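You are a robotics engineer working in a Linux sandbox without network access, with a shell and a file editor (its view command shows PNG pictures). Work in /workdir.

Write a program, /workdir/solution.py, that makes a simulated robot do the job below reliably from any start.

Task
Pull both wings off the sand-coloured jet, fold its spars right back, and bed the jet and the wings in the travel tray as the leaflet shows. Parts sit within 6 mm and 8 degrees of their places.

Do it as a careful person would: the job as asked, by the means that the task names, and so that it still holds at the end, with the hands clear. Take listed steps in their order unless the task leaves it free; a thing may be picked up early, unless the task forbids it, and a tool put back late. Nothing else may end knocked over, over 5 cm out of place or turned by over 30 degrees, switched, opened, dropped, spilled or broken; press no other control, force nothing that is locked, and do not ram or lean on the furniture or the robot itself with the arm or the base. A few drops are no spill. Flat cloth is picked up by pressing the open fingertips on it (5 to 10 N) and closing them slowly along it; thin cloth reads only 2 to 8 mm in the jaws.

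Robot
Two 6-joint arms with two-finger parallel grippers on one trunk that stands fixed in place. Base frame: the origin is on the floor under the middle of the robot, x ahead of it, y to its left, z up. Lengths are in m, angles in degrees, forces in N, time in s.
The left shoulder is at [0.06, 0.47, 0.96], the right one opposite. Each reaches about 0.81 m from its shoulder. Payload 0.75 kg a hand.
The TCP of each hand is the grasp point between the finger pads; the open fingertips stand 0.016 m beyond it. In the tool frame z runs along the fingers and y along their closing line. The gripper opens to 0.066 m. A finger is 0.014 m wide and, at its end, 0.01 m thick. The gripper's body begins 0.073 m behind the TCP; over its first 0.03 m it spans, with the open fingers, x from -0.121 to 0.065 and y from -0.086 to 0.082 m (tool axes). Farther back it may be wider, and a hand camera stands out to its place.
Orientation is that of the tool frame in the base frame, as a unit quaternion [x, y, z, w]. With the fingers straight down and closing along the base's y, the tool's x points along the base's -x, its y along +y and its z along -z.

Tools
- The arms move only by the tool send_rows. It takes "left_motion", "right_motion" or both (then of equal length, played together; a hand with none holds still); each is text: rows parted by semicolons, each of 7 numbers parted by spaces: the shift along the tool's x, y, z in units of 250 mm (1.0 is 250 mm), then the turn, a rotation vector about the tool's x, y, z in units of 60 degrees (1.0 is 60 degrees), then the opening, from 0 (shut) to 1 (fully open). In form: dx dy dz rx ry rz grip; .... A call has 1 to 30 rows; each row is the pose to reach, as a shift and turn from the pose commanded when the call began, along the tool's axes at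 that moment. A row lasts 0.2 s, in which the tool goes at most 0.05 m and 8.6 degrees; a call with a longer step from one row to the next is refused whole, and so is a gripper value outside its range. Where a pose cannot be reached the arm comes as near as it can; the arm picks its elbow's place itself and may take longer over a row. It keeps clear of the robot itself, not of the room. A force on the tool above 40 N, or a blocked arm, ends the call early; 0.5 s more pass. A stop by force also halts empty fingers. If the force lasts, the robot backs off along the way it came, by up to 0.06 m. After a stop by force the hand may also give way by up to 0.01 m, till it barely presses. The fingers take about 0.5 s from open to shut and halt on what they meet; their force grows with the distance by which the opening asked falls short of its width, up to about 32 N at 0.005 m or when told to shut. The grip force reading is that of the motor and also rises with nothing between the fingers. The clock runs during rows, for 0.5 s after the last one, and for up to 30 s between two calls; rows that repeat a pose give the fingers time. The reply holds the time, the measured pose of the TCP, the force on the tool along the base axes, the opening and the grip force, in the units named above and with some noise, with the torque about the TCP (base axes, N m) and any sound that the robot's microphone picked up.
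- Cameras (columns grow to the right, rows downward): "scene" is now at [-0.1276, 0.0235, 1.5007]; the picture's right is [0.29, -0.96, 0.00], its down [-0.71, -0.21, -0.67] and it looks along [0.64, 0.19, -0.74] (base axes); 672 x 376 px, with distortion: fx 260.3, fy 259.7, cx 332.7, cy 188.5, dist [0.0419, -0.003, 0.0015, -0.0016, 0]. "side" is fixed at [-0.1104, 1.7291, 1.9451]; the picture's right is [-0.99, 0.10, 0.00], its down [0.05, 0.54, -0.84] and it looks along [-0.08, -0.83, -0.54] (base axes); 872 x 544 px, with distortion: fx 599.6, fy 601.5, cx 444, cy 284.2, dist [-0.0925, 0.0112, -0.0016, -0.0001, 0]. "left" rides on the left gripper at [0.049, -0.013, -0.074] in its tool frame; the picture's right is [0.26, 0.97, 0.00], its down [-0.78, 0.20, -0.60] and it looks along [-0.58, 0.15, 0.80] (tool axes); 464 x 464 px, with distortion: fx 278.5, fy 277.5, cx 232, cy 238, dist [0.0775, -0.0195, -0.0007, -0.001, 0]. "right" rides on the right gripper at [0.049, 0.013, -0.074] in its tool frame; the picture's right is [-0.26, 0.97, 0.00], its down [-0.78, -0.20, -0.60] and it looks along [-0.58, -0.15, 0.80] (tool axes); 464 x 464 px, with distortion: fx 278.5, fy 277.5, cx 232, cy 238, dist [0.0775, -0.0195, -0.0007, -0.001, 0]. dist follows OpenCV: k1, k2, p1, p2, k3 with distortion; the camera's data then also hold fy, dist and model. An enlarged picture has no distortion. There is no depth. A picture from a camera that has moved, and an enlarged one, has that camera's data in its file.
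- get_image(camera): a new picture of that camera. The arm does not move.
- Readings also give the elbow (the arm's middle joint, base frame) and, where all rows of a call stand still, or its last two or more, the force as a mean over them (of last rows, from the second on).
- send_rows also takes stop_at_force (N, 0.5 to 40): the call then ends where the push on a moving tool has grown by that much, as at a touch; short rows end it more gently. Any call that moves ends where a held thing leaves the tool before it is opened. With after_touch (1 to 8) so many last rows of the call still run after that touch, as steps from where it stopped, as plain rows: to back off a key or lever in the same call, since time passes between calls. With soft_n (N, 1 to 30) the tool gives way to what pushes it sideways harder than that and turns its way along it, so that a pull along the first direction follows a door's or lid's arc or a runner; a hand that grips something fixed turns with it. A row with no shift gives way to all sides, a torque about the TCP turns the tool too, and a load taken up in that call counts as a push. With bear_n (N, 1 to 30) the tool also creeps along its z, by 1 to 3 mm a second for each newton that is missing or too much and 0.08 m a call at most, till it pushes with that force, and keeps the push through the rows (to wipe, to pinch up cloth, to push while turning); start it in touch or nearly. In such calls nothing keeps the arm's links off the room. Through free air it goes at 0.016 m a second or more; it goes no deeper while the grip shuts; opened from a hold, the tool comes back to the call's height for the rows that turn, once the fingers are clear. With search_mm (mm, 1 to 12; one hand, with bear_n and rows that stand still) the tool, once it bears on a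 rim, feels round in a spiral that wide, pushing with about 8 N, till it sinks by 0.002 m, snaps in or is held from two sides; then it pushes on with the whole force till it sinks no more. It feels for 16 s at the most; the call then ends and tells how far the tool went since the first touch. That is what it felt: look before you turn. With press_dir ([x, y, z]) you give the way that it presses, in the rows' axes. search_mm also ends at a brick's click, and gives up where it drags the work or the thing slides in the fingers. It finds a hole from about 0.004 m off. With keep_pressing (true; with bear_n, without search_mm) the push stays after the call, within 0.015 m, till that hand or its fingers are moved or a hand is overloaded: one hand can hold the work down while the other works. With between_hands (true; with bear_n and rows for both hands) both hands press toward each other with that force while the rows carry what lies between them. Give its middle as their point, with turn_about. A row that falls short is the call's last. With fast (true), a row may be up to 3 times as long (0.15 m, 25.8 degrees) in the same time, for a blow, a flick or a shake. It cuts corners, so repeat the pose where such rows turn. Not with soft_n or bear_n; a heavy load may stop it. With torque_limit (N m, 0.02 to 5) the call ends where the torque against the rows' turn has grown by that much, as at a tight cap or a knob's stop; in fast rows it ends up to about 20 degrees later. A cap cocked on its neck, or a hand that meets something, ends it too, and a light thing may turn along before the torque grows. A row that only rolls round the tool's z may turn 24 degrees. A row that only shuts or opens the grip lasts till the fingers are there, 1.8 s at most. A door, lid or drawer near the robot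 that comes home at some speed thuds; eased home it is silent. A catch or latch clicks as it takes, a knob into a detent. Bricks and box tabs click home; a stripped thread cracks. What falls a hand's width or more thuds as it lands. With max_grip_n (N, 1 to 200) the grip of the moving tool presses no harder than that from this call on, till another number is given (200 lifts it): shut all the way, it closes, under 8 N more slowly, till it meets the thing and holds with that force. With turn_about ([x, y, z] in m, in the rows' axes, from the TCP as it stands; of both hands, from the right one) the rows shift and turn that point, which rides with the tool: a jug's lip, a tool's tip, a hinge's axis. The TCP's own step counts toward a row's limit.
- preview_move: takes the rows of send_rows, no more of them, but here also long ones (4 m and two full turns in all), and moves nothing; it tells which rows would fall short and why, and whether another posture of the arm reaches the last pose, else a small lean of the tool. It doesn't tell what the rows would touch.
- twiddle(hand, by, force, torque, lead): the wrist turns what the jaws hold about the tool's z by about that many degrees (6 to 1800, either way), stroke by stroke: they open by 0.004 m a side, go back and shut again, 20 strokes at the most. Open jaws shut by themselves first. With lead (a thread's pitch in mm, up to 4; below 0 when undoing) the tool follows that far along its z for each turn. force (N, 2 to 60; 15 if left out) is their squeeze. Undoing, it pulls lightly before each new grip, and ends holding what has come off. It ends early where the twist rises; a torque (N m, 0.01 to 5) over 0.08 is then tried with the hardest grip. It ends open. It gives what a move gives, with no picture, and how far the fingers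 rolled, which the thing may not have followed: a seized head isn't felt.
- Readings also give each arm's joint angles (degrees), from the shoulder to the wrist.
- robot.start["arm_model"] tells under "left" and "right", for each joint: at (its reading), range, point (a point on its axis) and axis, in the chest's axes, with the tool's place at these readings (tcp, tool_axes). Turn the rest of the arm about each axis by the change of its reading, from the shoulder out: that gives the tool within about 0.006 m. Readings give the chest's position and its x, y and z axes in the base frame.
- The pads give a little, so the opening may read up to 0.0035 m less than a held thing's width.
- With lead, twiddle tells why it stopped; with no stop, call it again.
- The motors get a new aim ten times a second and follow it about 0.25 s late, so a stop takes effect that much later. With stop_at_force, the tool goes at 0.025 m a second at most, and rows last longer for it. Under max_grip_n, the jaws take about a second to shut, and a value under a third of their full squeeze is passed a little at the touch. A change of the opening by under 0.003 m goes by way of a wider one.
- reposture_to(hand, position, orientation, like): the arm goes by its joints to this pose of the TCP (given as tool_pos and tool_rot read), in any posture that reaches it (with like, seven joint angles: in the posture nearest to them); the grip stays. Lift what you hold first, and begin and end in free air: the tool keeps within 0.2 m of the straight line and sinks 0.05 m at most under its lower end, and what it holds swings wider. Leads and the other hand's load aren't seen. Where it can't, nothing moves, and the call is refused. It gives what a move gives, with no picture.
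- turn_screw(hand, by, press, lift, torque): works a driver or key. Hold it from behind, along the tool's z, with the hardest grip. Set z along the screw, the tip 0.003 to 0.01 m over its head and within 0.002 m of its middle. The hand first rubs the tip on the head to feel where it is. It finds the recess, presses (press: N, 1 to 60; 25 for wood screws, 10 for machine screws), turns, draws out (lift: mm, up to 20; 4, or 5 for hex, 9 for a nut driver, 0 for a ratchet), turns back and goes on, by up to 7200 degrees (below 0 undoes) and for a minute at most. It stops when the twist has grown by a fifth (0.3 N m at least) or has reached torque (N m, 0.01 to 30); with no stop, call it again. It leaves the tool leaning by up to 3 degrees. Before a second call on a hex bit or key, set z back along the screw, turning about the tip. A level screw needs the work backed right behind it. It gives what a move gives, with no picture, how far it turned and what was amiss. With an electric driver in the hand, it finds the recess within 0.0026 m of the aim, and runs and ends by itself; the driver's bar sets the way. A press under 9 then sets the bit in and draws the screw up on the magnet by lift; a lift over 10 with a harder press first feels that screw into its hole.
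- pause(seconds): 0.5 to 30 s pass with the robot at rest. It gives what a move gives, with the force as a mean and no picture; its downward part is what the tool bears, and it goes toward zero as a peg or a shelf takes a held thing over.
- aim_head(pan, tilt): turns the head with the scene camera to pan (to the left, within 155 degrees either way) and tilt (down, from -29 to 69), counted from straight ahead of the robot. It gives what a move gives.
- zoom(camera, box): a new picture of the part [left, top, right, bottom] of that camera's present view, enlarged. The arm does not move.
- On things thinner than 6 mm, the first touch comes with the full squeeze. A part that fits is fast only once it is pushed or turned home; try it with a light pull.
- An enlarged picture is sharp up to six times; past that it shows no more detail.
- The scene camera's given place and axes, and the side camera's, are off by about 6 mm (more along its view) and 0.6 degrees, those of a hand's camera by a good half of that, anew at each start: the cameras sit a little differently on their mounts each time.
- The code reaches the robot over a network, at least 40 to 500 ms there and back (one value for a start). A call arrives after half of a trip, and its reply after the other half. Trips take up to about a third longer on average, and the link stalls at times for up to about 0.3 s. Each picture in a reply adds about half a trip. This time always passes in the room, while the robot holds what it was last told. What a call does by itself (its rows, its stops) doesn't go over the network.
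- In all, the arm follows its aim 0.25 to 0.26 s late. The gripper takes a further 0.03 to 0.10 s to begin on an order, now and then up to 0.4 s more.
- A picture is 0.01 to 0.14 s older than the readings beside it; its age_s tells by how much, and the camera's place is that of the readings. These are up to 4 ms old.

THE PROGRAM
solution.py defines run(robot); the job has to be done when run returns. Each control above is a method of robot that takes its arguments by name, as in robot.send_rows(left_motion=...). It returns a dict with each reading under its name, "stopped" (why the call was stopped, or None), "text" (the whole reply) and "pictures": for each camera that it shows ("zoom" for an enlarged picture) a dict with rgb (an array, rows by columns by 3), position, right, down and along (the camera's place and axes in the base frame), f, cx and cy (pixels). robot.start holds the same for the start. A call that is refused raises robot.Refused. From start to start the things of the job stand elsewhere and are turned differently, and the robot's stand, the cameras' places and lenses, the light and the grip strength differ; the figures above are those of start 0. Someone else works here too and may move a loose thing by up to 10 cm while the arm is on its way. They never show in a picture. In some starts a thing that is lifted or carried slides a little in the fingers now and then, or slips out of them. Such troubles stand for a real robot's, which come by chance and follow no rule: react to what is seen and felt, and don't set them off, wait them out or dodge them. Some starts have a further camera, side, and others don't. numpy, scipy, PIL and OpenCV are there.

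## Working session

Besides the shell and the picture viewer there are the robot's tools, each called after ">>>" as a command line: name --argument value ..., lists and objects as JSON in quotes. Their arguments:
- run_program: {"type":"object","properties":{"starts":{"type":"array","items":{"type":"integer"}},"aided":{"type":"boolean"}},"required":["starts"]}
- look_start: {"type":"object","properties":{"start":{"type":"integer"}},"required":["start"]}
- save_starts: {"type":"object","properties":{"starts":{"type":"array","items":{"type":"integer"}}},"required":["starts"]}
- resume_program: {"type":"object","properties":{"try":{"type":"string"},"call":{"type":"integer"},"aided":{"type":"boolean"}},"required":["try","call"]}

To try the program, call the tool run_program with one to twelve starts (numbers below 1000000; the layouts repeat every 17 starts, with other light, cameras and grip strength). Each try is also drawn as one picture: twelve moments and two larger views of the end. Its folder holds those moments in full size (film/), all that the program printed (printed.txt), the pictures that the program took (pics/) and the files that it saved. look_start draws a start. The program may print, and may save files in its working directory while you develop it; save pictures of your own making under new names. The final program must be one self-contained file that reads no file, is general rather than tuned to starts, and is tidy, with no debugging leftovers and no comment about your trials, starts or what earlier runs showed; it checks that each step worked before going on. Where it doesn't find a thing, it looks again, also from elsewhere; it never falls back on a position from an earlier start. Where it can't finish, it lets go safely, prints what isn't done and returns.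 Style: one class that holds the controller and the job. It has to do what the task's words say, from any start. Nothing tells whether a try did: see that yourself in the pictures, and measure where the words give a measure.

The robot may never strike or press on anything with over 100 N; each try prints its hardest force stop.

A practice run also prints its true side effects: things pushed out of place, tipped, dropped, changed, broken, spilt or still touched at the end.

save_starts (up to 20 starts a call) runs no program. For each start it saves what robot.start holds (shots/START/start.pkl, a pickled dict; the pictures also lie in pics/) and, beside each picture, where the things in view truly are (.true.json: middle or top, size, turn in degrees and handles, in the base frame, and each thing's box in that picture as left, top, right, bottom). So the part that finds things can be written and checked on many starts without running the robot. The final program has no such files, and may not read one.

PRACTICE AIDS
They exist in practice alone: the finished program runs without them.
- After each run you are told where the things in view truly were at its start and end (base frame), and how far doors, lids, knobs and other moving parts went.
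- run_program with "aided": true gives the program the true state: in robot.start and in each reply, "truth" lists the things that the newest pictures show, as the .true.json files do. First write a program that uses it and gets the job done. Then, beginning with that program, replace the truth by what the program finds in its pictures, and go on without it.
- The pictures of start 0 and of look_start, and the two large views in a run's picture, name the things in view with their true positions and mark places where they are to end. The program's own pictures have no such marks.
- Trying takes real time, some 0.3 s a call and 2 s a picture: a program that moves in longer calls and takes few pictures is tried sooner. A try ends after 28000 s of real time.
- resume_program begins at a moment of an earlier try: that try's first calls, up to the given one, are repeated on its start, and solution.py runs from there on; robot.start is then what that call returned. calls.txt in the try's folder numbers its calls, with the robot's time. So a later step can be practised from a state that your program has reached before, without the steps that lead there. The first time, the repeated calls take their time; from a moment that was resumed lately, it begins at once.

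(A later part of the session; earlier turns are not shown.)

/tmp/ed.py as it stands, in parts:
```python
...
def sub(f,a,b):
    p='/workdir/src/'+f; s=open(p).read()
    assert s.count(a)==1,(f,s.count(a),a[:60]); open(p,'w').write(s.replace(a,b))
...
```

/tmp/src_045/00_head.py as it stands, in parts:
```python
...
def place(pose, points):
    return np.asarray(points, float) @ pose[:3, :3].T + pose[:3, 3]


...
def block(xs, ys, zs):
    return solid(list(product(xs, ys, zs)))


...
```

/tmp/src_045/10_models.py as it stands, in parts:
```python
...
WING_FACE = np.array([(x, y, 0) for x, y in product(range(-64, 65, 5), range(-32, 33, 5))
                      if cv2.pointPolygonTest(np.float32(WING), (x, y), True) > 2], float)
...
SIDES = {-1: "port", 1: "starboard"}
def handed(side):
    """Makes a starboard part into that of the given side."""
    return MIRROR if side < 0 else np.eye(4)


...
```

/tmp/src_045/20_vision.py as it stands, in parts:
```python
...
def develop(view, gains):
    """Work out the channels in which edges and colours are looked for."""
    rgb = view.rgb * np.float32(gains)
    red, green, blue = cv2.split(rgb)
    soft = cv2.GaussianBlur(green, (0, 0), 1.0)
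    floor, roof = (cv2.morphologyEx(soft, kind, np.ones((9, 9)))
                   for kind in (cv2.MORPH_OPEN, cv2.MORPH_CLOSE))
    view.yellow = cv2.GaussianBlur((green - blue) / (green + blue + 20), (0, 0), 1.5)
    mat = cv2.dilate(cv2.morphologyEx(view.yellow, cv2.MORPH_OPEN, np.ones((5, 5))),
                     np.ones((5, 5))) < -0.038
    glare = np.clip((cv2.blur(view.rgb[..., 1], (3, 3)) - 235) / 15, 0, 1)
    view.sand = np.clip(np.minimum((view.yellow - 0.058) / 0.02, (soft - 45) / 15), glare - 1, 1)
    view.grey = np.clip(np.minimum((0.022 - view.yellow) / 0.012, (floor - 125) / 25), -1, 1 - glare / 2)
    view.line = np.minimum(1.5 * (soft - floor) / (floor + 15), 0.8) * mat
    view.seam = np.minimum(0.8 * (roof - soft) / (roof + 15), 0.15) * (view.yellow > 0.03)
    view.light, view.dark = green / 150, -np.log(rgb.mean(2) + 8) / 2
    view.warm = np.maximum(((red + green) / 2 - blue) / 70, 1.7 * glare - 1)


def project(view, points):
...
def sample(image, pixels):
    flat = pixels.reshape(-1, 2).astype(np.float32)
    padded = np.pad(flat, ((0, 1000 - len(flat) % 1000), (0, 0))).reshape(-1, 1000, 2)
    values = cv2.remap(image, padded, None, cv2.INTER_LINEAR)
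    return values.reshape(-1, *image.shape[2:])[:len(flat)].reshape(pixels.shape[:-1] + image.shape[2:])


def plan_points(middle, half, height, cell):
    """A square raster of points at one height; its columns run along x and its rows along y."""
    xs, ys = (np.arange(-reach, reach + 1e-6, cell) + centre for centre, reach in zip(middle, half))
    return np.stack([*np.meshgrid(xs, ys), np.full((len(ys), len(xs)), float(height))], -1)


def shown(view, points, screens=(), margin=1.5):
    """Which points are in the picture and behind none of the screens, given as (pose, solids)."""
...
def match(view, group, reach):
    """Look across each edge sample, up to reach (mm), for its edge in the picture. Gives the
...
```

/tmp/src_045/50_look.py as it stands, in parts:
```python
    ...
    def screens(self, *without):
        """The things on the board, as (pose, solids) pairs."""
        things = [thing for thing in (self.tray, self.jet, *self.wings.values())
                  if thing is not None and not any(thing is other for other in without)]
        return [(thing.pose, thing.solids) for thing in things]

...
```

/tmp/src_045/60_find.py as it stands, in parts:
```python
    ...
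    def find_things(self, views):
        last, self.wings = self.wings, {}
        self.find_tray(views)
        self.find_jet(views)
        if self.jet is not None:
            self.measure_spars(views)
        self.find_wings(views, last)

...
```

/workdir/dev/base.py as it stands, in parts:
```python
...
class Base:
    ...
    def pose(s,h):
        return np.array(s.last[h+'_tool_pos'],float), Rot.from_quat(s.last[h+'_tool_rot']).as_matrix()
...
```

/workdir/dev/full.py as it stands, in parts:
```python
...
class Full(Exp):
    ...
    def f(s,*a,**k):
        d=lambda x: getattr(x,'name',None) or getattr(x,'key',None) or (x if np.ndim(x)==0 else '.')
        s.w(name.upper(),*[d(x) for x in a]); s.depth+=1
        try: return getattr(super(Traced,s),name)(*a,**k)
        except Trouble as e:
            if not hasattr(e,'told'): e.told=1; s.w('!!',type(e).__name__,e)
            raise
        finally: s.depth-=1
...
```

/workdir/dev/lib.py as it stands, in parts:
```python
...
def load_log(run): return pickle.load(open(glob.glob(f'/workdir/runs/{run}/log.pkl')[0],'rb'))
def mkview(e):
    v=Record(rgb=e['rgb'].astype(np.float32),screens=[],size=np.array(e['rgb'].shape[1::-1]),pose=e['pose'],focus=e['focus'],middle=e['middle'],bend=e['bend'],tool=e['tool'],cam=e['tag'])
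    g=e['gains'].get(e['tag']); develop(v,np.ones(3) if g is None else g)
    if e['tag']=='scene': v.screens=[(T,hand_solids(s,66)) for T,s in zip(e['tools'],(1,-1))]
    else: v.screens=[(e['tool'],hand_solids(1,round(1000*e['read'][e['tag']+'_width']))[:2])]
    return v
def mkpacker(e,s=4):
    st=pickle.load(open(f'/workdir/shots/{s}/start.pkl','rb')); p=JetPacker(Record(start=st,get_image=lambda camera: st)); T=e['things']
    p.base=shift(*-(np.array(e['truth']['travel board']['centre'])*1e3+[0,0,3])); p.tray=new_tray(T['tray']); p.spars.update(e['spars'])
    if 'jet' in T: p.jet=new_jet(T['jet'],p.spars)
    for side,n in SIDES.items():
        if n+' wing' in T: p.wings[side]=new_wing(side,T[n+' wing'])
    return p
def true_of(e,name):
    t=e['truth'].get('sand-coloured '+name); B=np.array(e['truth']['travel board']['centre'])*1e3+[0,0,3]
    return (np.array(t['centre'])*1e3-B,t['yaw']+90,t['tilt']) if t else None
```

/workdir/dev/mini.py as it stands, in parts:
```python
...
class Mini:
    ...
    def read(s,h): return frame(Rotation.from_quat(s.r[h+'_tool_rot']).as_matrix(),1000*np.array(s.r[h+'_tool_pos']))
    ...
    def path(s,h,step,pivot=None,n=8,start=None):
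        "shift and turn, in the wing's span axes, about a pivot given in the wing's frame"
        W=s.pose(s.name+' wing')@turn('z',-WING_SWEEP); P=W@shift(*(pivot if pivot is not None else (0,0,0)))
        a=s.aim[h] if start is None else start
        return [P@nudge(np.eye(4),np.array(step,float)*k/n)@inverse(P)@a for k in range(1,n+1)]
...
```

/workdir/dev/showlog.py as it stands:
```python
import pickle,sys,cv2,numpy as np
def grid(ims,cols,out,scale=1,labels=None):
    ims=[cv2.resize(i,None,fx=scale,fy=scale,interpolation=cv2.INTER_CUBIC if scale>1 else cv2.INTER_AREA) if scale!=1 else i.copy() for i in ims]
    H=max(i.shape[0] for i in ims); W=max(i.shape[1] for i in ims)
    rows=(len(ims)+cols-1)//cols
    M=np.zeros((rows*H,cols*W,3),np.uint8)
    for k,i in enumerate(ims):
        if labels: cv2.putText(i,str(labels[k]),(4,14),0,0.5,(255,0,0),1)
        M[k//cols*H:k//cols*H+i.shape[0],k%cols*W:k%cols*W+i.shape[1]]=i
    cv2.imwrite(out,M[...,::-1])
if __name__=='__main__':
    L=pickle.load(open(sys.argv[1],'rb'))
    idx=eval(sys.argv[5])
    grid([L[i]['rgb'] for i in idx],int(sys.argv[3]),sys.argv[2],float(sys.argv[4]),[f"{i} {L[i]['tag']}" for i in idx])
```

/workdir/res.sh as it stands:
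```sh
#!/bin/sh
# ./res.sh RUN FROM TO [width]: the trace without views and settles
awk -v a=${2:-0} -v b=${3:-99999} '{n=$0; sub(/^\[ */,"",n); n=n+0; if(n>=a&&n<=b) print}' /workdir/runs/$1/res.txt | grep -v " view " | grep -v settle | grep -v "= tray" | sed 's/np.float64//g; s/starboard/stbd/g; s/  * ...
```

```bash
cd /workdir/dev; cat t46.py; cat lib.py; cat full.py; cat expbase.py
```

```text
from lib import *
run,n0,n1=sys.argv[1],int(sys.argv[2]),int(sys.argv[3])
L=load_log(run); idx=[i for i,e in enumerate(L) if n0<=e['n']<=n1]; print(idx,[L[i]['tag'] for i in idx])
p=mkpacker(L[idx[0]]); views=[mkview(L[i]) for i in idx]
for w in p.wings.values(): print('last',w.name,w.pose[:3,3],heading(w.pose),true_of(L[idx[0]],w.name))
orig=p.weigh_wing
def ww(side,pose,level,views,ev):
    w=orig(side,pose,level,views,ev)
    if w.worth>0.3 or np.linalg.norm(pose[:3,3]-true_of(L[idx[0]],w.name)[0])<15: print('   ',w.name,level,pose[:3,3],'->',w.pose[:3,3],f'h{heading(w.pose):.0f} t{lean(w.pose):.0f} sc{w.score:.2f} w{w.worth:.2f} mis{p.misfit(w):.1f}')
    return w
p.weigh_wing=ww
for vs in (views[:2],views):
    print('views',len(vs)); p.find_things(vs)
    for w in p.wings.values(): print(w.name,w.pose[:3,3],heading(w.pose),w.score,w.worth)
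ims=[overlay(v,[(t.edges,t.pose,c) for t,c in zip((p.jet,*p.wings.values()),((0,255,0),(255,0,0),(0,0,255)))]) for v in views]
grid([ims[0]]+ims[2:],3,'/workdir/v/a.png')
import glob,pickle,sys,time,json
for f in sorted(glob.glob('/workdir/src/*.py')): pass
_src=''.join(open(f).read() for f in sorted(glob.glob('/workdir/src/*.py')))
open('/tmp/sol.py','w').write(_src); exec(compile(_src,'/tmp/sol.py','exec'))
np.set_printoptions(precision=2, suppress=True, linewidth=200)
from showlog import grid
def things(t): return {x['name']:x for x in (t if isinstance(t,list) else t['things'])}
def overlay(view,items,S=1,gamma=0.8):
    im=(255*(np.clip(view.rgb,0,255)/255)**gamma).astype(np.uint8)
    if S!=1: im=cv2.resize(im,None,fx=S,fy=S,interpolation=cv2.INTER_CUBIC)
    for groups,pose,col in items:
        for g in groups:
            for u in project(view,place(pose,g.points)): cv2.circle(im,tuple(np.round(((u+.5)*S-.5)*16).astype(int)),14,col,-1,cv2.LINE_AA,4)
    return im
def make_fake(s,L):
    st=pickle.load(open(f'/workdir/shots/{s}/start.pkl','rb'))
    class R:
        start=st
        def aim_head(self,**k): return L[0]['read']
    class P(JetPacker):
        queue=[]
        def shoot(self,camera,box=None):
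            p=L[self.queue.pop(0)]; self.reply=p['read']; return read_view(p)
    return P(R())
def load_log(run): return pickle.load(open(glob.glob(f'/workdir/runs/{run}/log.pkl')[0],'rb'))
def mkview(e):
    v=Record(rgb=e['rgb'].astype(np.float32),screens=[],size=np.array(e['rgb'].shape[1::-1]),pose=e['pose'],focus=e['focus'],middle=e['middle'],bend=e['bend'],tool=e['tool'],cam=e['tag'])
    g=e['gains'].get(e['tag']); develop(v,np.ones(3) if g is None else g)
    if e['tag']=='scene': v.screens=[(T,hand_solids(s,66)) for T,s in zip(e['tools'],(1,-1))]
    else: v.screens=[(e['tool'],hand_solids(1,round(1000*e['read'][e['tag']+'_width']))[:2])]
    return v
def mkpacker(e,s=4):
    st=pickle.load(open(f'/workdir/shots/{s}/start.pkl','rb')); p=JetPacker(Record(start=st,get_image=lambda camera: st)); T=e['things']
    p.base=shift(*-(np.array(e['truth']['travel board']['centre'])*1e3+[0,0,3])); p.tray=new_tray(T['tray']); p.spars.update(e['spars'])
    if 'jet' in T: p.jet=new_jet(T['jet'],p.spars)
    for side,n in SIDES.items():
        if n+' wing' in T: p.wings[side]=new_wing(side,T[n+' wing'])
    return p
def true_of(e,name):
    t=e['truth'].get('sand-coloured '+name); B=np.array(e['truth']['travel board']['centre'])*1e3+[0,0,3]
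    return (np.array(t['centre'])*1e3-B,t['yaw']+90,t['tilt']) if t else None

import time, traceback
class Full(Exp):
    def __init__(s, robot):
        s.out=open('res.txt','w'); s.depth=0; s.t0=time.time(); s.lastview=None; super().__init__(robot); s.robot.out=s.out
    def w(s,*a): print(f'[{s.robot.n:3d} {s.reply.get("t",0):5.0f}s]','  '*s.depth+' '.join(str(x) for x in a),file=s.out,flush=True)
    def name_of(s,th): return {'jet':'sand-coloured jet','tray':'travel tray'}.get(th.name,'sand-coloured '+th.name)
    def cmp(s,th):
        if th is None: return 'none'
        b=f'{th.name} {th.pose[:3,3]} h{heading(th.pose):.1f} t{np.degrees(np.arccos(np.clip(th.pose[2,2],-1,1))):.1f}'
        t=s.robot.truth.get(s.name_of(th))
        if not t or 'travel board' not in s.robot.truth: return b
        c=np.array(t['centre'])*1e3-s.B(); mid=place(th.pose,(0,0,50)) if th.name=='jet' else th.pose[:3,3]+(0,0,13.5*(th.name=='tray'))
        return b+f' | err {mid-c} dh{(heading(th.pose)-t["yaw"]-90+180)%360-180:.1f} tt{t["tilt"]}'
    def shoot(s,camera,box=None):
        v=super().shoot(camera,box); v.cam=camera; return v
    def hand_view(s,arm):
        v=super().hand_view(arm); s.keep(v,arm.name); s.state()
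        s.w(f'view {len(s.log)-1} {arm.name} {"ok" if v.sure else "UNSURE"} {v.fit.score:.2f} n{v.fit.support.sum():.0f}',v.fit.step); return v
    def scene_view(s,p):
        v=super().scene_view(p); s.keep(v,'scene'); s.state(); return v
    def state(s):
        s.log[-1]['things']={t.name:t.pose.copy() for t in (s.tray,s.jet,*s.wings.values()) if t is not None}; s.log[-1]['spars']=dict(s.spars); s.log[-1]['gains']=dict(s.gains)
        s.log[-1]['loads']=[a.load and a.load.name for a in s.arms]
    def play(s,arm,aims,**k):
        h=super().play(arm,aims,**k)
        if h: s.w('HALT',arm.name,[l for l in s.reply['text'].split('\n') if 'reach' in l or 'stopped' in l],s.force(arm))
        return h
    def follow(s,arm,thing,*a,**k):
        before=thing.pose
        try: f=super().follow(arm,thing,*a,**k)
        except Trouble: s.w('follow FAILED',s.cmp(thing)); raise
        s.log[-1]['after']=(thing.name,thing.pose.copy())
        s.w(f'follow {f.score:.2f} n{f.support.sum():.0f} step{gap(before,thing.pose)}',s.cmp(thing)); return f
    def follow_jet(s,*a):
        r=super().follow_jet(*a); s.w(f'jet came along {r:.2f}',s.cmp(s.jet)); return r
    def settle(s,arm,pose,*a,**k):
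        n=s.robot.n; d=super().settle(arm,pose,*a,**k); s.w(f'settle {pose[:3,3]} x{s.robot.n-n} miss {gap(pose,s.tool(arm))} F{s.force(arm)}'); return d
    def set_jaws(s,arm,o,**k):
        r=super().set_jaws(arm,o,**k); s.w(f'jaws {o:.1f} -> {r:.1f} gf {s.reply[arm.name+"_gripper_force"]} tool {s.tool(arm)[:3,3]} F{s.force(arm)}'); return r
    def snap(s):
        d={k:v for k,v in vars(s).items() if k not in('robot','reply','log','moves','out','lastview','depth','t0','start_up')}
        d['wide']=Record(**{k:v for k,v in vars(s.wide).items() if k in('pose','focus','middle','bend','size')}); d['truth']=s.robot.truth
        pickle.dump(d,open(f'state_{s.robot.n}.pkl','wb'))
    def take_step(s): s.snap(); return super().take_step()
    def survey(s,*a,**k):
        s.snap(); r=super().survey(*a,**k)
        for th in (s.tray,s.jet,*s.wings.values()): s.w('  =',s.cmp(th),*([f'level{th.level:d} sc{th.score:.2f} w{th.worth:.2f}'] if th is not None and 'wing' in th.name else []))
        s.w('  = spars',s.spars,[s.robot.truth.get(n+' stub spar',{}).get('now') for n in ('port','starboard')],s.undone()); return r
    def plan(s,thing,*a,**k):
        t=time.process_time(); arm,grip,goal=super().plan(thing,*a,**k)
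        s.w(f'plan {thing.name} {arm.name} {grip.key} -> {goal[:3,3]} h{heading(goal):.0f} t{lean(goal):.0f} {time.process_time()-t:.1f}s'); return arm,grip,goal
def _trace(name):
    def f(s,*a,**k):
        d=lambda x: getattr(x,'name',None) or getattr(x,'key',None) or (x if np.ndim(x)==0 else '.')
        s.w(name.upper(),*[d(x) for x in a]); s.depth+=1
        try: return getattr(super(Traced,s),name)(*a,**k)
        except Trouble as e:
            if not hasattr(e,'told'): e.told=1; s.w('!!',type(e).__name__,e)
            raise
        finally: s.depth-=1
    f.__name__=name; return f
class Traced(Full): pass
for _n in TRACED if 'TRACED' in globals() else 'start_up survey calibrate pick release lift hover set_wing_down set_jet_down take_off lay_aside bring_jet_nearer bring_jet_between centre pry hold_jet work_loose fold drag turn_over stow recover push_off nudge_home'.split():
    if hasattr(JetPacker,_n): setattr(Traced,_n,_trace(_n))
def run(robot):
    if 'STATE' in globals():
        import base64,zlib
        e=Traced.__new__(Traced); e.out=open('res.txt','w'); e.depth=0; e.t0=time.time(); e.log=[]; e.moves=[]; e.robot=Spy(robot); e.robot.out=e.out; e.reply=robot.start; e.robot.n=CALL
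        d=pickle.loads(zlib.decompress(base64.b64decode(STATE))); e.robot.truth=d.pop('truth'); e.tight=set(); e.searches=0; vars(e).update(d); e.start_up=lambda: []
    else: e=Traced(robot)
    try: (experiment if 'experiment' in globals() else Traced.work)(e)
    except BaseException: traceback.print_exc(file=e.out); raise
    finally: e.w('end; wall %.0f cpu %.0f'%(time.time()-e.t0,time.process_time())); print('calls',e.robot.n,'wall %.0f cpu %.0f'%(time.time()-e.t0,time.process_time())); e.save()


# ======== development only
import pickle
np.set_printoptions(precision=1, suppress=True, linewidth=200)
class Spy:
    def __init__(s, robot): s._r=robot; s.start=robot.start; s.Refused=robot.Refused; s.truth={}; s.note(robot.start); s.n=0
    def note(s, r):
        t=r.get('truth')
        if t: s.truth.update({x['name']:x for x in (t if isinstance(t,list) else t['things'])})
    def __getattr__(s, k):
        def f(**kw):
            r=getattr(s._r,k)(**kw); s.note(r); s.n+=1
            if r.get('stopped'): print('   STOPPED',s.n,k,r['stopped'],file=getattr(s,'__dict__').get('out'))
            if 'sound' in r.get('text',''): print('   SOUND',s.n,[l for l in r['text'].split('\n') if 'sound' in l],file=s.__dict__.get('out'))
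            return r
        return f
class Exp(JetPacker):
    def __init__(s, robot):
        s.log=[]; s.moves=[]; super().__init__(Spy(robot))
    def B(s): return np.array(s.robot.truth['travel board']['centre'])*1e3+[0,0,3]
    def tr(s, name):
        t=[v for k,v in s.robot.truth.items() if name in k][0]
        return np.array(t['centre'])*1e3-s.B(), t.get('yaw',0)+90, t.get('tilt',0), t.get('now')
    def tpose(s, name):
        c,yaw,_,_=s.tr(name)
        if name=='jet': c[2]-=50
        return shift(*c)@turn('z',yaw)
    def say(s, tag, arm=None):
        o=f'[{s.robot.n}] {tag}'
        if arm: T=s.tool(arm); o+=f' tool {T[:3,3]} F {s.force(arm)} w {s.width(arm):.1f} gf {s.reply[arm.name+"_gripper_force"]}'
        for k,t in s.robot.truth.items():
            if 'spar' in k: o+=f' | {k[0]}spar {t["now"]}'
            elif 'sand' in k: o+=f' | {k[14]} {np.round(np.array(t["centre"])*1e3-s.B()).astype(int)} {t["yaw"]+90:.0f} t{t["tilt"]}'
        print(o)
    def keep(s, view, tag):
        s.log.append(dict(tag=tag,n=s.robot.n,truth=dict(s.robot.truth),rgb=view.rgb.astype(np.uint8),pose=view.pose,focus=view.focus,middle=view.middle,bend=view.bend,tool=getattr(view,'tool',None),read={k:v for k,v in s.reply.items() if k not in('pictures','text','truth')},tools=[s.tool(s.left),s.tool(s.right)]))
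        return view
    def look(s, arm, tag):
        v=s.keep(s.hand_view(arm),tag); print(f'   look {len(s.log)-1} {tag} {v.fit.score:.2f} n{v.fit.support.sum():.0f}',v.fit.step); return v
    def scene(s, c, r, tag):
        return s.keep(s.scene_view(np.array(c)+[[x*r,y*r,0] for x in(-1,1) for y in(-1,1)]),tag)
    def save(s): pickle.dump(s.log,open('log.pkl','wb')); pickle.dump(s.moves,open('moves.pkl','wb'))
    def play(s, arm, aims, **k):
        a0=arm.aim; r0=s.reading(arm); ok=super().play(arm,aims,**k); J=lambda T: backward(inverse(arm.shoulder)@T)
        s.moves.append(dict(n=s.robot.n,arm=arm.name,aim0=J(a0),aim=J(arm.aim),read0=J(r0),read=s.joints(arm),rows=len(aims),F=s.force(arm),A=arm.aim,R=s.reading(arm))); return ok
def run(robot):
    e=Exp(robot)
    try: experiment(e)
    finally: e.save()
```

```bash
cd /workdir; ./res.sh 045_start34 170 250 150 | head -90
```

```text
[170 448s] follow 0.59 n65 step[-1.7 0.8 2.3 2.2 -0.2 1.7] stbd wing [-9.4 201.8 48.5] h-10.6 t10.3 | err [-0.4 0.8 0.5] dh0.4 tt10
[171 452s] jaws 0.0 -> 0.0 gf 6.6 tool [6.4 139.8 110.1] F[-0.2 -1.5 -0.1]
[182 494s] RELEASE right 60
[183 496s] jaws 22.1 -> 22.0 gf 0.1 tool [-168.4 162. 61.5] F[1.4 1.6 0. ]
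[185 500s] SURVEY .
[208 584s] = jet [-60.2 285.8 0.4] h-35.9 t0.1 | err [-13.2 -22.2 0.4] dh23.1 tt0
[208 584s] = port wing [-98. 160.8 3. ] h-8.2 t0.3 | err [0. -0.2 -0. ] dh-0.2 tt0 level1 sc0.79 w2.14
[208 584s] = stbd wing [-72. 463.8 -7.4] h177.7 t180.0 | err [-63. 254.8 -13.4] dh-140.3 tt19 level1 sc0.45 w0.56
[208 584s] = spars {-1: (0.5), 1: (17.5)} [0.5, 23.6] ['the port spar is not folded', 'the stbd spar is not folded', 'the jet is not in its bed', 'the
[208 584s] FOLD -1
[212 598s] follow FAILED jet [-60.2 285.8 0.4] h-35.9 t0.1 | err [-13.2 -22.2 0.4] dh23.1 tt0
[212 598s] follow FAILED jet [-60.2 285.8 0.4] h-35.9 t0.1 | err [-13.2 -22.2 0.4] dh23.1 tt0
[212 598s] !! Trouble the jet is not where it should be
[212 598s] RECOVER
[212 598s] RELEASE left
[213 601s] jaws 72.8 -> 65.8 gf 0.0 tool [-161.4 335.5 128. ] F[-0.6 1.2 -0.9]
[215 605s] SURVEY .
[227 639s] = jet [-46.4 309.5 -1.9] h-59.0 t0.4 | err [0.3 1.4 -1.9] dh0.0 tt0
[227 639s] = port wing [-97.9 160.9 2.5] h-8.1 t0.2 | err [0.1 -0.1 -0.5] dh-0.1 tt0 level1 sc0.85 w2.11
[227 639s] = stbd wing [-196. -4.4 -0.8] h-92.1 t154.9 | err [-187. -213.4 -6.8] dh-50.1 tt19 level0 sc0.52 w1.70
[227 639s] = spars {-1: (0.0), 1: (23.5)} [0.5, 23.6] ['the port spar is not folded', 'the stbd spar is not folded', 'the jet is not in its bed', 'the
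[227 639s] FOLD -1
[230 652s] follow 0.92 n162 step[-1.3 -1.5 0.9 -0.3 0.4 -0.1] jet [-47.7 308. -1.1] h-59.0 t0.2 | err [-0.6 0.1 -1.1] dh-0.0 tt0
[231 655s] jaws 0.0 -> 0.0 gf 10.0 tool [-119.8 393. 123.4] F[-0.7 0.7 -1.4]
[236 670s] SURVEY .
[248 705s] = jet [-48.4 308.2 -1.1] h-55.9 t0.3 | err [-0.7 1.3 -1.1] dh0.1 tt0
[248 705s] = port wing [-97.9 161. 2.6] h-8.3 t0.2 | err [0.1 0. -0.4] dh-0.3 tt0 level1 sc0.86 w1.78
[248 705s] = stbd wing [-195.5 -9.5 3.2] h-92.0 t149.3 | err [-187.5 -218.5 -2.8] dh-49.0 tt19 level0 sc0.51 w1.34
[248 705s] = spars {-1: (48.5), 1: (23.5)} [48.0, 23.6] ['the stbd spar is not folded', 'the jet is not in its bed', 'the port wing is not in its bed'
[248 705s] FOLD 1
```

```bash
cd /workdir/dev; time python3 t46.py 045_start34 185 208
```

```text
[48, 49, 50, 51, 52, 53] ['scene', 'scene', 'left', 'left', 'left', 'left']
last port wing [-110.72  167.25    2.83] -7.048497971054051 (array([-98., 161.,   3.]), -8.0, 0)
last starboard wing [ -9.42 201.84  48.46] -10.560899372249942 (array([  2., 207.,  47.]), -14.0, 4)
views 2
    port wing True [-110.72  167.25    2.5 ] -> [-112.01  162.61    2.5 ] h-8 t0 sc0.35 w0.01 mis0.0
    port wing False [-110.72  167.25    2.83] -> [-111.38  162.78    1.43] h-8 t0 sc0.51 w0.02 mis1.1
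    starboard wing False [ -9.42 201.84  48.46] -> [ -7.6  203.22  50.65] h-9 t4 sc0.27 w0.25 mis1.5
    port wing False [ 36.  204.    2.5] -> [ 36.83 200.41   3.2 ] h142 t7 sc0.35 w0.51 mis0.0
    port wing True [ 36.  204.    2.5] -> [ 45.25 198.14   2.52] h142 t0 sc0.37 w0.62 mis0.0
    port wing False [ 36.  200.    2.5] -> [ 36.42 200.02   4.71] h144 t6 sc0.40 w0.63 mis0.2
    port wing False [ 20.  220.    2.5] -> [ 18.92 223.61   0.58] h-19 t5 sc0.37 w0.38 mis2.8
    port wing True [ 20.  220.    2.5] -> [ 18.94 224.03   2.5 ] h-18 t0 sc0.35 w0.35 mis-0.0
    port wing False [-212.    12.     2.5] -> [-209.55   11.99    4.35] h-88 t1 sc0.80 w0.55 mis11.0
    port wing True [-212.    12.     2.5] -> [-208.24   11.99    2.51] h-88 t0 sc0.79 w0.68 mis10.0
    port wing False [-44.  464.    2.5] -> [-44.   459.85   0.11] h-177 t2 sc0.40 w0.40 mis5.8
    port wing True [-44.  464.   -7.5] -> [-44.01 464.    -7.5 ] h-178 t0 sc0.40 w0.45 mis0.0
    port wing False [ 16. 196.  25.] -> [ 17.12 194.35  25.61] h143 t4 sc0.40 w0.59 mis3.4
    port wing False [ 16. 192.  25.] -> [ 11.87 196.55  25.59] h143 t8 sc0.42 w0.61 mis-0.8
    port wing False [ -4. 216.  25.] -> [ -3.16 216.99  24.24] h-19 t8 sc0.37 w0.38 mis4.4
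    port wing False [ -8. 192.  48.] -> [ -9.18 192.43  49.1 ] h135 t7 sc0.31 w0.39 mis3.0
    port wing False [-20. 208.  48.] -> [-18.69 208.59  48.09] h-18 t9 sc0.32 w0.31 mis1.3
    starboard wing False [ 36.  220.    2.5] -> [ 36.48 217.3   10.01] h-16 t10 sc0.77 w1.19 mis0.1
    starboard wing True [ 36.  220.    2.5] -> [ 52.66 214.58   2.55] h-14 t0 sc0.56 w1.04 mis0.0
    starboard wing True [ 16.  216.    2.5] -> [ 19.17 217.28   2.51] h146 t0 sc0.28 w0.31 mis0.0
    starboard wing True [ 16.  232.    2.5] -> [ 10.08 224.23   2.48] h146 t0 sc0.31 w0.32 mis0.0
    starboard wing False [ 44.  228.    2.5] -> [ 41.29 219.13   4.43] h-16 t11 sc0.66 w0.91 mis5.9
    starboard wing True [ 44.  228.    2.5] -> [ 42.72 221.05   2.51] h-18 t0 sc0.42 w0.66 mis0.1
    starboard wing False [-212.    20.     2.5] -> [-209.53   19.99    4.35] h-92 t1 sc0.80 w0.54 mis11.0
    starboard wing True [-212.    20.     2.5] -> [-208.22   19.98    2.51] h-92 t0 sc0.78 w0.67 mis10.0
    starboard wing False [-72.  464.    2.5] -> [-72.   459.82   0.1 ] h178 t1 sc0.40 w0.39 mis6.3
    starboard wing True [-72.  464.   -7.5] -> [-72.01 463.95  -7.5 ] h178 t0 sc0.40 w0.45 mis0.0
    starboard wing False [ 20. 212.  25.] -> [ 18.58 212.15  29.14] h-15 t7 sc0.78 w1.19 mis-0.5
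    starboard wing False [ 20. 224.  25.] -> [ 13.84 225.13  21.98] h-28 t10 sc0.33 w0.32 mis5.6
    starboard wing False [ -8. 208.  48.] -> [ -3.66 205.64  52.98] h-14 t4 sc0.63 w1.09 mis-1.5
    port wing True [-110.72  167.25    2.5 ] -> [-112.01  162.61    2.5 ] h-8 t0 sc0.35 w0.01 mis0.0
    port wing False [-110.72  167.25    2.83] -> [-111.38  162.78    1.43] h-8 t0 sc0.51 w0.02 mis1.1
    port wing False [-212.    12.     2.5] -> [-209.55   11.99    4.35] h-88 t1 sc0.80 w0.55 mis11.0
    port wing True [-212.    12.     2.5] -> [-208.24   11.99    2.51] h-88 t0 sc0.79 w0.68 mis10.0
    port wing False [-44.  464.    2.5] -> [-44.   459.85   0.11] h-177 t2 sc0.40 w0.40 mis5.8
    port wing True [-44.  464.   -7.5] -> [-44.01 464.    -7.5 ] h-178 t0 sc0.40 w0.45 mis0.0
starboard wing [ 18.58 212.15  29.14] -15.04299253411257 0.776871699207662 1.1889116577164427
port wing [-208.24   11.99    2.51] -87.87697444970533 0.7894848553312823 0.6825226000210322
views 6
    port wing False [-100.   160.     2.5] -> [-98.23 161.     2.99] h-8 t1 sc0.79 w1.96 mis0.5
    port wing True [-100.   160.     2.5] -> [-97.97 160.83   2.97] h-8 t0 sc0.79 w2.14 mis0.2
    port wing False [-92.  172.    2.5] -> [-98.18 161.03   3.15] h-8 t1 sc0.77 w1.88 mis0.1
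    port wing True [-92.  172.    2.5] -> [-97.97 160.88   2.97] h-8 t0 sc0.79 w2.11 mis0.1
    port wing False [-52.  188.    2.5] -> [-51.92 187.29  -0.79] h-106 t10 sc0.31 w0.38 mis9.8
    port wing True [-52.  188.    2.5] -> [-51.61 186.29   2.51] h-106 t0 sc0.25 w0.46 mis0.0
    port wing False [-60.  188.    2.5] -> [-53.51 187.79   0.9 ] h-103 t8 sc0.32 w0.56 mis6.3
    port wing True [-60.  188.    2.5] -> [-54.32 190.09   2.61] h-101 t0 sc0.29 w0.55 mis-0.1
    starboard wing False [-96.  144.    2.5] -> [-97.61 142.7    2.22] h-164 t3 sc0.35 w0.70 mis1.9
    starboard wing True [-96.  144.    2.5] -> [-99.33 142.91   2.81] h-165 t0 sc0.33 w0.74 mis0.2
    starboard wing False [-72.  188.    2.5] -> [-72.65 188.79   3.01] h103 t1 sc0.39 w0.79 mis0.3
    starboard wing True [-72.  188.    2.5] -> [-72.3  188.46   2.9 ] h103 t0 sc0.39 w0.88 mis0.0
    starboard wing False [-80.  184.    2.5] -> [-73.15 188.69   3.12] h104 t1 sc0.39 w0.78 mis-0.0
    starboard wing True [-80.  184.    2.5] -> [-72.84 188.44   2.99] h104 t0 sc0.39 w0.87 mis-0.2
    starboard wing False [-72.  464.    2.5] -> [-72.1  461.52  -2.39] h179 t2 sc0.46 w0.52 mis3.3
    starboard wing True [-72.  464.    2.5] -> [-71.87 458.3    2.44] h178 t0 sc0.44 w0.35 mis9.9
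    starboard wing True [-72.  464.   -7.5] -> [-72.   463.83  -7.45] h178 t0 sc0.45 w0.56 mis0.0
    starboard wing False [-12. 212.  48.] -> [ -6.72 210.27  49.99] h-19 t7 sc0.35 w0.54 mis5.4
port wing [-97.97 160.83   2.97] -8.16756992436777 0.790223544245676 2.140751608349543
starboard wing [-72.   463.83  -7.45] 177.73281610068625 0.4531202408399446 0.5559414198595545
real	0m14.815s
user	0m12.238s
sys	0m1.646s
```

View /workdir/v/a.png

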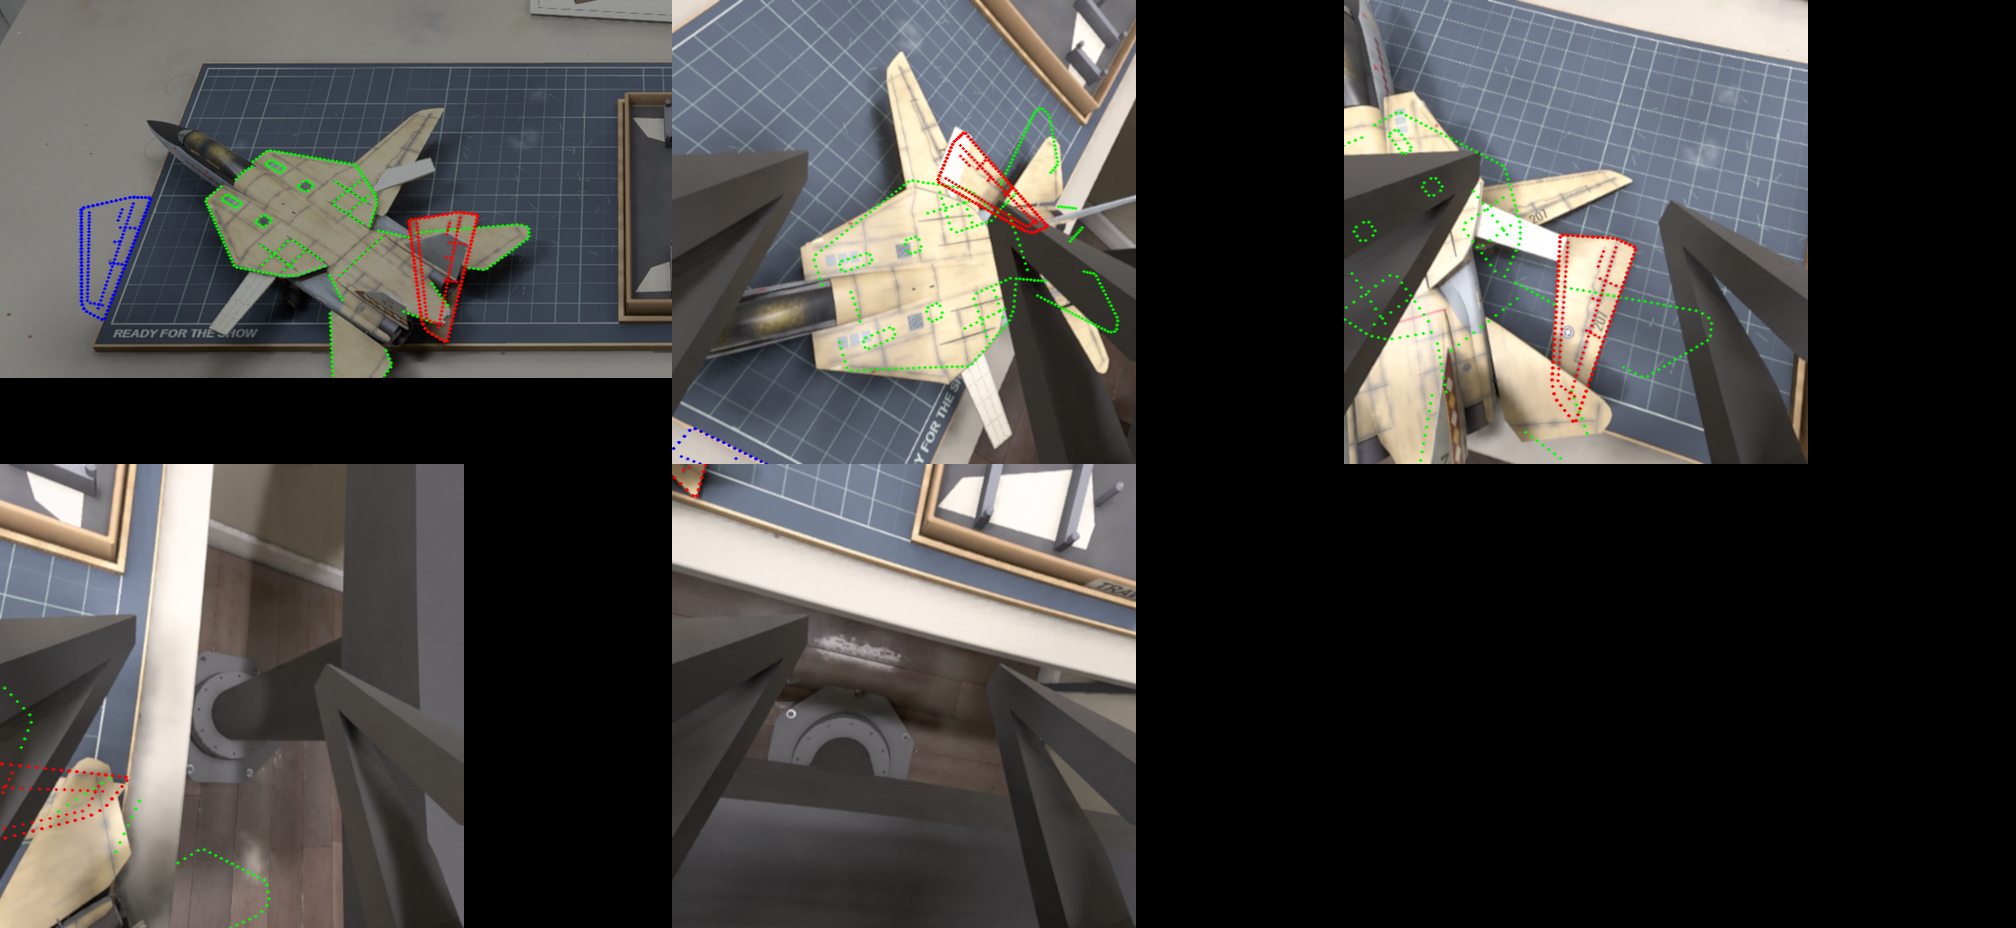

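```bash
cd /workdir/dev; cat > t50.py <<'E'
from lib import *
run,a,b=sys.argv[1],int(sys.argv[2]),int(sys.argv[3])
L=load_log(run)
for i,e in enumerate(L):
    if a<=e['n']<=b:
        print(i,e['n'],e['tag'],'t',e['read'].get('t'),'L',e['tools'][0][:3,3],'R',e['tools'][1][:3,3],[ (n[0],np.round(true_of(e,n)[0]).astype(int).tolist(),round(true_of(e,n)[1]),true_of(e,n)[2]) for n in ('jet','port wing','starboard wing') if true_of(e,n)])
E
python3 t50.py 045_start34 180 230; cd ..; sed -n 180,210p runs/045_start34/calls.txt | cut -c1-140
```

```text
48 192 scene t 522.8 L [-247.45  467.48  286.95] R [-251.47 -470.37  288.32] [('j', [-59, 286, 50], -36, 0), ('p', [-98, 161, 3], -8, 0), ('s', [2, 207, 47], -14, 4)]
49 193 scene t 522.8 L [-247.45  467.48  286.95] R [-251.47 -470.37  288.32] [('j', [-59, 286, 50], -36, 0), ('p', [-98, 161, 3], -8, 0), ('s', [2, 207, 47], -14, 4)]
50 196 left t 537.3 L [ -9.38 294.93 151.54] R [-252.16 -470.26  287.31] [('j', [-53, 294, 50], -44, 0), ('p', [-98, 161, 3], -8, 0), ('s', [-3, 205, 47], -23, 4)]
51 200 left t 553.0 L [-61.65 164.64 145.79] R [-252.46 -470.26  287.32] [('j', [-47, 308, 50], -59, 0), ('p', [-98, 161, 3], -8, 0), ('s', [-9, 209, 6], -42, 19)]
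52 204 left t 568.6 L [-186.8    93.75  125.75] R [-252.87 -470.35  287.43] [('j', [-47, 308, 50], -59, 0), ('p', [-98, 161, 3], -8, 0), ('s', [-9, 209, 6], -42, 19)]
53 208 left t 584.1 L [-260.8     3.31  141.11] R [-252.86 -470.35  287.64] [('j', [-47, 308, 50], -59, 0), ('p', [-98, 161, 3], -8, 0), ('s', [-9, 209, 6], -42, 19)]
54 210 left t 598.2 L [-161.24  335.5   127.96] R [-252.96 -470.25  287.74] [('j', [-47, 308, 50], -59, 0), ('p', [-98, 161, 3], -8, 0), ('s', [-9, 209, 6], -42, 19)]
55 211 left t 598.2 L [-161.36  335.58  127.85] R [-252.96 -470.25  287.74] [('j', [-47, 308, 50], -59, 0), ('p', [-98, 161, 3], -8, 0), ('s', [-9, 209, 6], -42, 19)]
56 212 scene t 598.2 L [-161.36  335.58  127.85] R [-252.96 -470.25  287.74] [('j', [-47, 308, 50], -59, 0), ('p', [-98, 161, 3], -8, 0), ('s', [-9, 209, 6], -42, 19)]
57 219 scene t 613.8 L [-247.49  469.38  287.62] R [-252.96 -470.24  287.73] [('j', [-47, 308, 50], -59, 0), ('p', [-98, 161, 3], -8, 0), ('s', [-9, 209, 6], -42, 19)]
58 220 scene t 613.8 L [-247.49  469.38  287.62] R [-252.96 -470.24  287.73] [('j', [-47, 308, 50], -59, 0), ('p', [-98, 161, 3], -8, 0), ('s', [-9, 209, 6], -42, 19)]
59 223 left t 624.5 L [-187.16  102.09  124.17] R [-252.96 -470.24  287.84] [('j', [-47, 308, 50], -59, 0), ('p', [-98, 161, 3], -8, 0), ('s', [-9, 209, 6], -42, 19)]
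60 227 left t 639.3 L [-260.98   10.99  141.57] R [-252.96 -470.24  287.84] [('j', [-47, 308, 50], -59, 0), ('p', [-98, 161, 3], -8, 0), ('s', [-9, 209, 6], -42, 19)]
61 230 left t 651.8 L [-120.02  392.88  123.  ] R [-253.06 -470.24  287.84] [('j', [-47, 308, 50], -59, 0), ('p', [-98, 161, 3], -8, 0), ('s', [-9, 209, 6], -42, 19)]
180 484.2 s pause
181 490.7 s pause
182 494.3 s send_rows
183 495.5 s send_rows
184 497.4 s send_rows
185 499.6 s send_rows
186 506.2 s send_rows
187 507.0 s reposture_to
188 513.6 s send_rows
189 520.2 s send_rows
190 522.0 s send_rows
191 522.8 s reposture_to
192 522.9 s zoom
193 523.0 s zoom
194 535.4 s send_rows
195 537.3 s send_rows
196 537.3 s get_image
197 544.2 s send_rows
198 550.8 s send_rows
199 553.0 s send_rows
200 553.0 s get_image
201 559.8 s send_rows
202 566.4 s send_rows
203 568.6 s send_rows
204 568.9 s get_image
205 575.7 s send_rows
206 582.3 s send_rows
207 584.1 s send_rows
208 584.1 s get_image
209 598.2 s send_rows
210 598.3 s get_image
```

```bash
cd /workdir; cat > solution.py <<'E'
def run(robot):
    for k in range(6):
        robot.pause(seconds=8)
        r=robot.get_image(camera='scene'); t=r['truth']; t=t if isinstance(t,list) else t['things']
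        print(r['t'],[(x['name'][14:18],[round(1000*v) for v in x['centre']],x['yaw'],x['tilt']) for x in t if 'sand' in x['name']])
E
```

```text
(no output)
```

>>> resume_program --try "045_start34" --call 193 --aided true

```text
start 34: the program crashed; ended at 529 s after 2 calls; force stops 0; side effects: none; picture: runs/046_start34/film.png
truly, at the start (base frame, m): sand-coloured jet middle [0.551, 0.23, 0.8], turned -102.0 degrees; sand-coloured port wing middle [0.394, 0.167, 0.753], turned -97.0 degrees; sand-coloured starboard wing middle [0.635, 0.17, 0.794], turned -90.0 degrees; port stub spar middle [0.461, 0.199, 0.797], turned to 0.0 degrees (shut 48.0, open 0.0); starboard stub spar middle [0.621, 0.166, 0.797], turned to 0.0 degrees (shut 48.0, open 0.0); travel tray middle [0.485, -0.215, 0.763], turned -90.0 degrees; travel board middle [0.505, 0.0, 0.747], turned -90.0 degrees
truly, at the end (base frame, m): sand-coloured jet middle [0.412, 0.319, 0.8], turned -130.0 degrees; sand-coloured port wing middle [0.395, 0.166, 0.753], turned -97.0 degrees; sand-coloured starboard wing middle [0.48, 0.234, 0.756], turned -117.0 degrees; port stub spar middle [0.318, 0.335, 0.797], turned to 0.1 degrees (shut 48.0, open 0.0); starboard stub spar middle [0.432, 0.225, 0.797], turned to 28.5 degrees (shut 48.0, open 0.0); travel tray middle [0.485, -0.215, 0.763], turned -90.0 degrees
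truly, parts that move: port stub spar turns from 48 (shut) to 0 (open) degrees: 0 at the start, 0 to 0.1 on the way, 0.1 at the end; starboard stub spar turns from 48 (shut) to 0 (open) degrees: 0 at the start, 0 to 28.5 on the way, 28.5 at the end
Traceback (most recent call last):
  File "solution.py", line 5, in run
    print(r['t'],[(x['name'][14:18],[round(1000*v) for v in x['centre']],x['yaw'],x['tilt']) for x in t if 'sand' in x['name']])
          ~^^^^^
KeyError: 't'
```

```bash
cd /workdir/dev; cat > t51.py <<'E'
from lib import *
for run in ['043_start12','043_start7','045_start24','045_start32','045_start34','045_start39','045_start19','045_start27','045_start18','045_start30']:
    L=load_log(run); done=set(); out=[]
    for i,e in enumerate(L):
        if 'tray' not in e['things']: continue
        und=[n for n in('port wing','starboard wing') if n in e['things'] and e['things'][n][2,2]<-0.98 and true_of(e,n) and np.linalg.norm(true_of(e,n)[0]-e['things'][n][:3,3])<5]
        key=(e['tag'],bool(und))
        if key in done or e['gains'].get(e['tag']) is None: continue
        v=mkview(e); p=mkpacker(e); rgb=v.rgb*e['gains'][e['tag']]
        pts=plan_points((-20,0),(180,520),-10,6).reshape(-1,3); pts=pts[((np.abs(pts[:,0])>180)|(np.abs(pts[:,1])>440))&(pts[:,0]>-198)]
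        pts=pts[shown(v,pts,p.screens()+[(np.eye(4),[block((-168,168),(-428,428),(-10,0))])])]
        if len(pts)<20: continue
        s=f'{e["tag"]} table {np.median(sample(rgb,project(v,pts)),0).round()} y{np.median(sample(v.yellow,project(v,pts))):.3f} g{np.median(sample(v.grey,project(v,pts))):.1f}'
        if und:
            w=p.wings[-1 if und[0][0]=='p' else 1]; f=place(w.pose@handed(w.side),WING_FACE); f=f[shown(v,f)]
            if len(f)<30: continue
            s+=f' UNDER {np.median(sample(rgb,project(v,f)),0).round()} y{np.median(sample(v.yellow,project(v,f))):.3f}'
        done.add(key); out.append(s)
    print(run,' | '.join(out))
E
python3 t51.py
```

```text
043_start12 scene table [184. 175. 160.] y0.038 g-1.0 | left table [234. 224. 213.] y0.024 g-0.1 UNDER [241. 254. 270.] y-0.030 | scene table [199. 191. 177.] y0.037 g-1.0 UNDER [203. 212. 220.] y-0.018 | right table [212. 204. 191.] y0.031 g-0.8 UNDER [203. 213. 221.] y-0.017 | right table [215. 206. 192.] y0.032 g-0.8 | left table [302. 292. 282.] y0.019 g0.2
043_start7 scene table [182. 174. 162.] y0.031 g-0.8 | left table [236. 227. 213.] y0.030 g-0.7 | scene table [205. 197. 185.] y0.029 g-0.6 UNDER [190. 200. 208.] y-0.018 | left table [255. 245. 230.] y0.031 g-0.7 UNDER [194. 201. 208.] y-0.013 | right table [197. 192. 184.] y0.021 g0.1 UNDER [186. 192. 200.] y-0.018 | right table [61. 59. 57.] y0.029 g-1.0
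045_start24 scene table [170. 162. 148.] y0.055 g-1.0 | left table [235. 223. 211.] y0.029 g-0.5 UNDER [240. 250. 261.] y-0.020 | scene table [203. 193. 180.] y0.034 g-1.0 UNDER [188. 197. 204.] y-0.015 | right table [202. 195. 183.] y0.032 g-0.8 UNDER [214. 224. 229.] y-0.011 | right table [123. 120. 120.] y0.027 g-1.0
045_start32 scene table [181. 172. 160.] y0.037 g-1.0 | left table [221. 211. 202.] y0.021 g0.1 | right table [192. 184. 172.] y0.033 g-0.9 | left table [236. 226. 216.] y0.021 g0.1 UNDER [218. 225. 237.] y-0.023 | scene table [192. 183. 169.] y0.036 g-1.0 UNDER [191. 200. 208.] y-0.018 | right table [181. 173. 160.] y0.037 g-1.0 UNDER [185. 194. 199.] y-0.013
045_start34 scene table [159. 150. 143.] y0.021 g0.0 | left table [200. 193. 181.] y0.029 g-0.6 | right table [166. 161. 151.] y0.029 g-0.6
045_start39 scene table [178. 170. 159.] y0.034 g-1.0 | left table [192. 185. 171.] y0.037 g-1.0 | right table [245. 236. 223.] y0.028 g-0.5
045_start19 scene table [188. 179. 166.] y0.037 g-1.0 | left table [218. 209. 196.] y0.030 g-0.6 | right table [162. 155. 145.] y0.033 g-0.9
045_start27 scene table [184. 175. 162.] y0.035 g-1.0 | left table [197. 191. 180.] y0.028 g-0.5 | right table [196. 188. 174.] y0.035 g-1.0
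045_start18 scene table [174. 167. 154.] y0.034 g-1.0 | left table [154. 164. 156.] y0.019 g0.3 | right table [198. 193. 183.] y0.022 g-0.0
045_start30 scene table [180. 172. 158.] y0.036 g-1.0 | left table [247. 238. 224.] y0.028 g-0.5 | right table [209. 204. 194.] y0.022 g0.0
```

```bash
cd /workdir/dev; cat > t52.py <<'E'
# regression of the finder on all logged surveys:  t52.py run...
from lib import *
import re,os
for run in sys.argv[1:]:
    L=load_log(run); R=open(f'/workdir/runs/{run}/res.txt').read().split('\n'); bad=0; cnt=0
    marks=[(int(re.match(r'\[ *(\d+)',l).group(1)),l) for l in R if re.match(r'\[ *\d+ +\d+s\] (SURVEY| +\= spars)',l)]
    for (n0,a),(n1,b) in zip(marks,marks[1:]):
        if 'SURVEY' not in a or 'spars' not in b: continue
        idx=[i for i,e in enumerate(L) if n0<e['n']<=n1]
        if not idx: continue
        p=mkpacker(L[idx[0]]); last=dict(p.wings); views=[mkview(L[i]) for i in idx]
        p.find_things(views[:2]); first={s:w.pose for s,w in p.wings.items()}
        if len(views)>2: p.wings.update(last); p.find_things(views)
        cnt+=1
        for s,n in SIDES.items():
            t=true_of(L[idx[-1]],n+' wing'); w=p.wings.get(s)
            e1=np.linalg.norm(first[s][:3,3]-t[0]) if s in first else -1
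            if w is None: print(run,n0,n,'MISSING',t,f'first {e1:.0f}',len(views))
            elif np.linalg.norm(w.pose[:3,3]-t[0])>4 or e1>25 or e1<0: print(run,n0,n,'err',w.pose[:3,3]-t[0],f't{np.degrees(np.arccos(w.pose[2,2])):.0f}/{t[2]} sc{w.score:.2f} w{w.worth:.2f} first {e1:.0f}',len(views))
    print(run,cnt,'surveys',flush=True)
E
cd /workdir; python3 - <<'E'
import sys; sys.path.insert(0,'dev')
from ed import *
sub('src/20_vision.py','(0.022 - view.yellow) / 0.012','(0.008 - view.yellow) / 0.012')
E
cat dev/ed.py; grep -n "0.012" src/20_vision.py
cd dev; (OMP_NUM_THREADS=1 python3 t52.py 045_start34 045_start24 043_start12 045_start39 045_start19 045_start18 > /tmp/r1.txt 2>&1 &) ; (OMP_NUM_THREADS=1 python3 t52.py 045_start32 043_start7 045_start27 045_start30 045_start23 045_start28 045_start25 045_start43 > /tmp/r2.txt 2>&1 &)
```

```text
import re,sys
def sub(f,a,b):
    p='/workdir/src/'+f; s=open(p).read()
    assert s.count(a)==1,(f,s.count(a),a[:60]); open(p,'w').write(s.replace(a,b))
def fn(f,name,new):
    "replace a whole def (top-level or method) by new text"
    p='/workdir/src/'+f; s=open(p).read()
    m=re.search(r'^( *)def '+name+r'\(',s,re.M); assert m,(f,name); ind=m.group(1)
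    e=re.compile(r'^(?=\S)' if not ind else r'^(?= {0,%d}\S)'%len(ind),re.M).search(s,s.index('\n',m.start())+1)
    end=e.start() if e else len(s); old=s[m.start():end]; tail=old[len(old.rstrip('\n')):]
    open(p,'w').write(s[:m.start()]+(new.strip('\n')+tail if new.strip() else '')+s[end:])
38:    view.grey = np.clip(np.minimum((0.022 - view.yellow) / 0.012, (floor - 125) / 25), -1, 1 - glare / 2)Traceback (most recent call last):
  File "<stdin>", line 3, in <module>
  File "/workdir/dev/ed.py", line 3, in sub
    p='/workdir/src/'+f; s=open(p).read()
                           ~~~~^^^
FileNotFoundError: [Errno 2] No such file or directory: '/workdir/src/src/20_vision.py'
```

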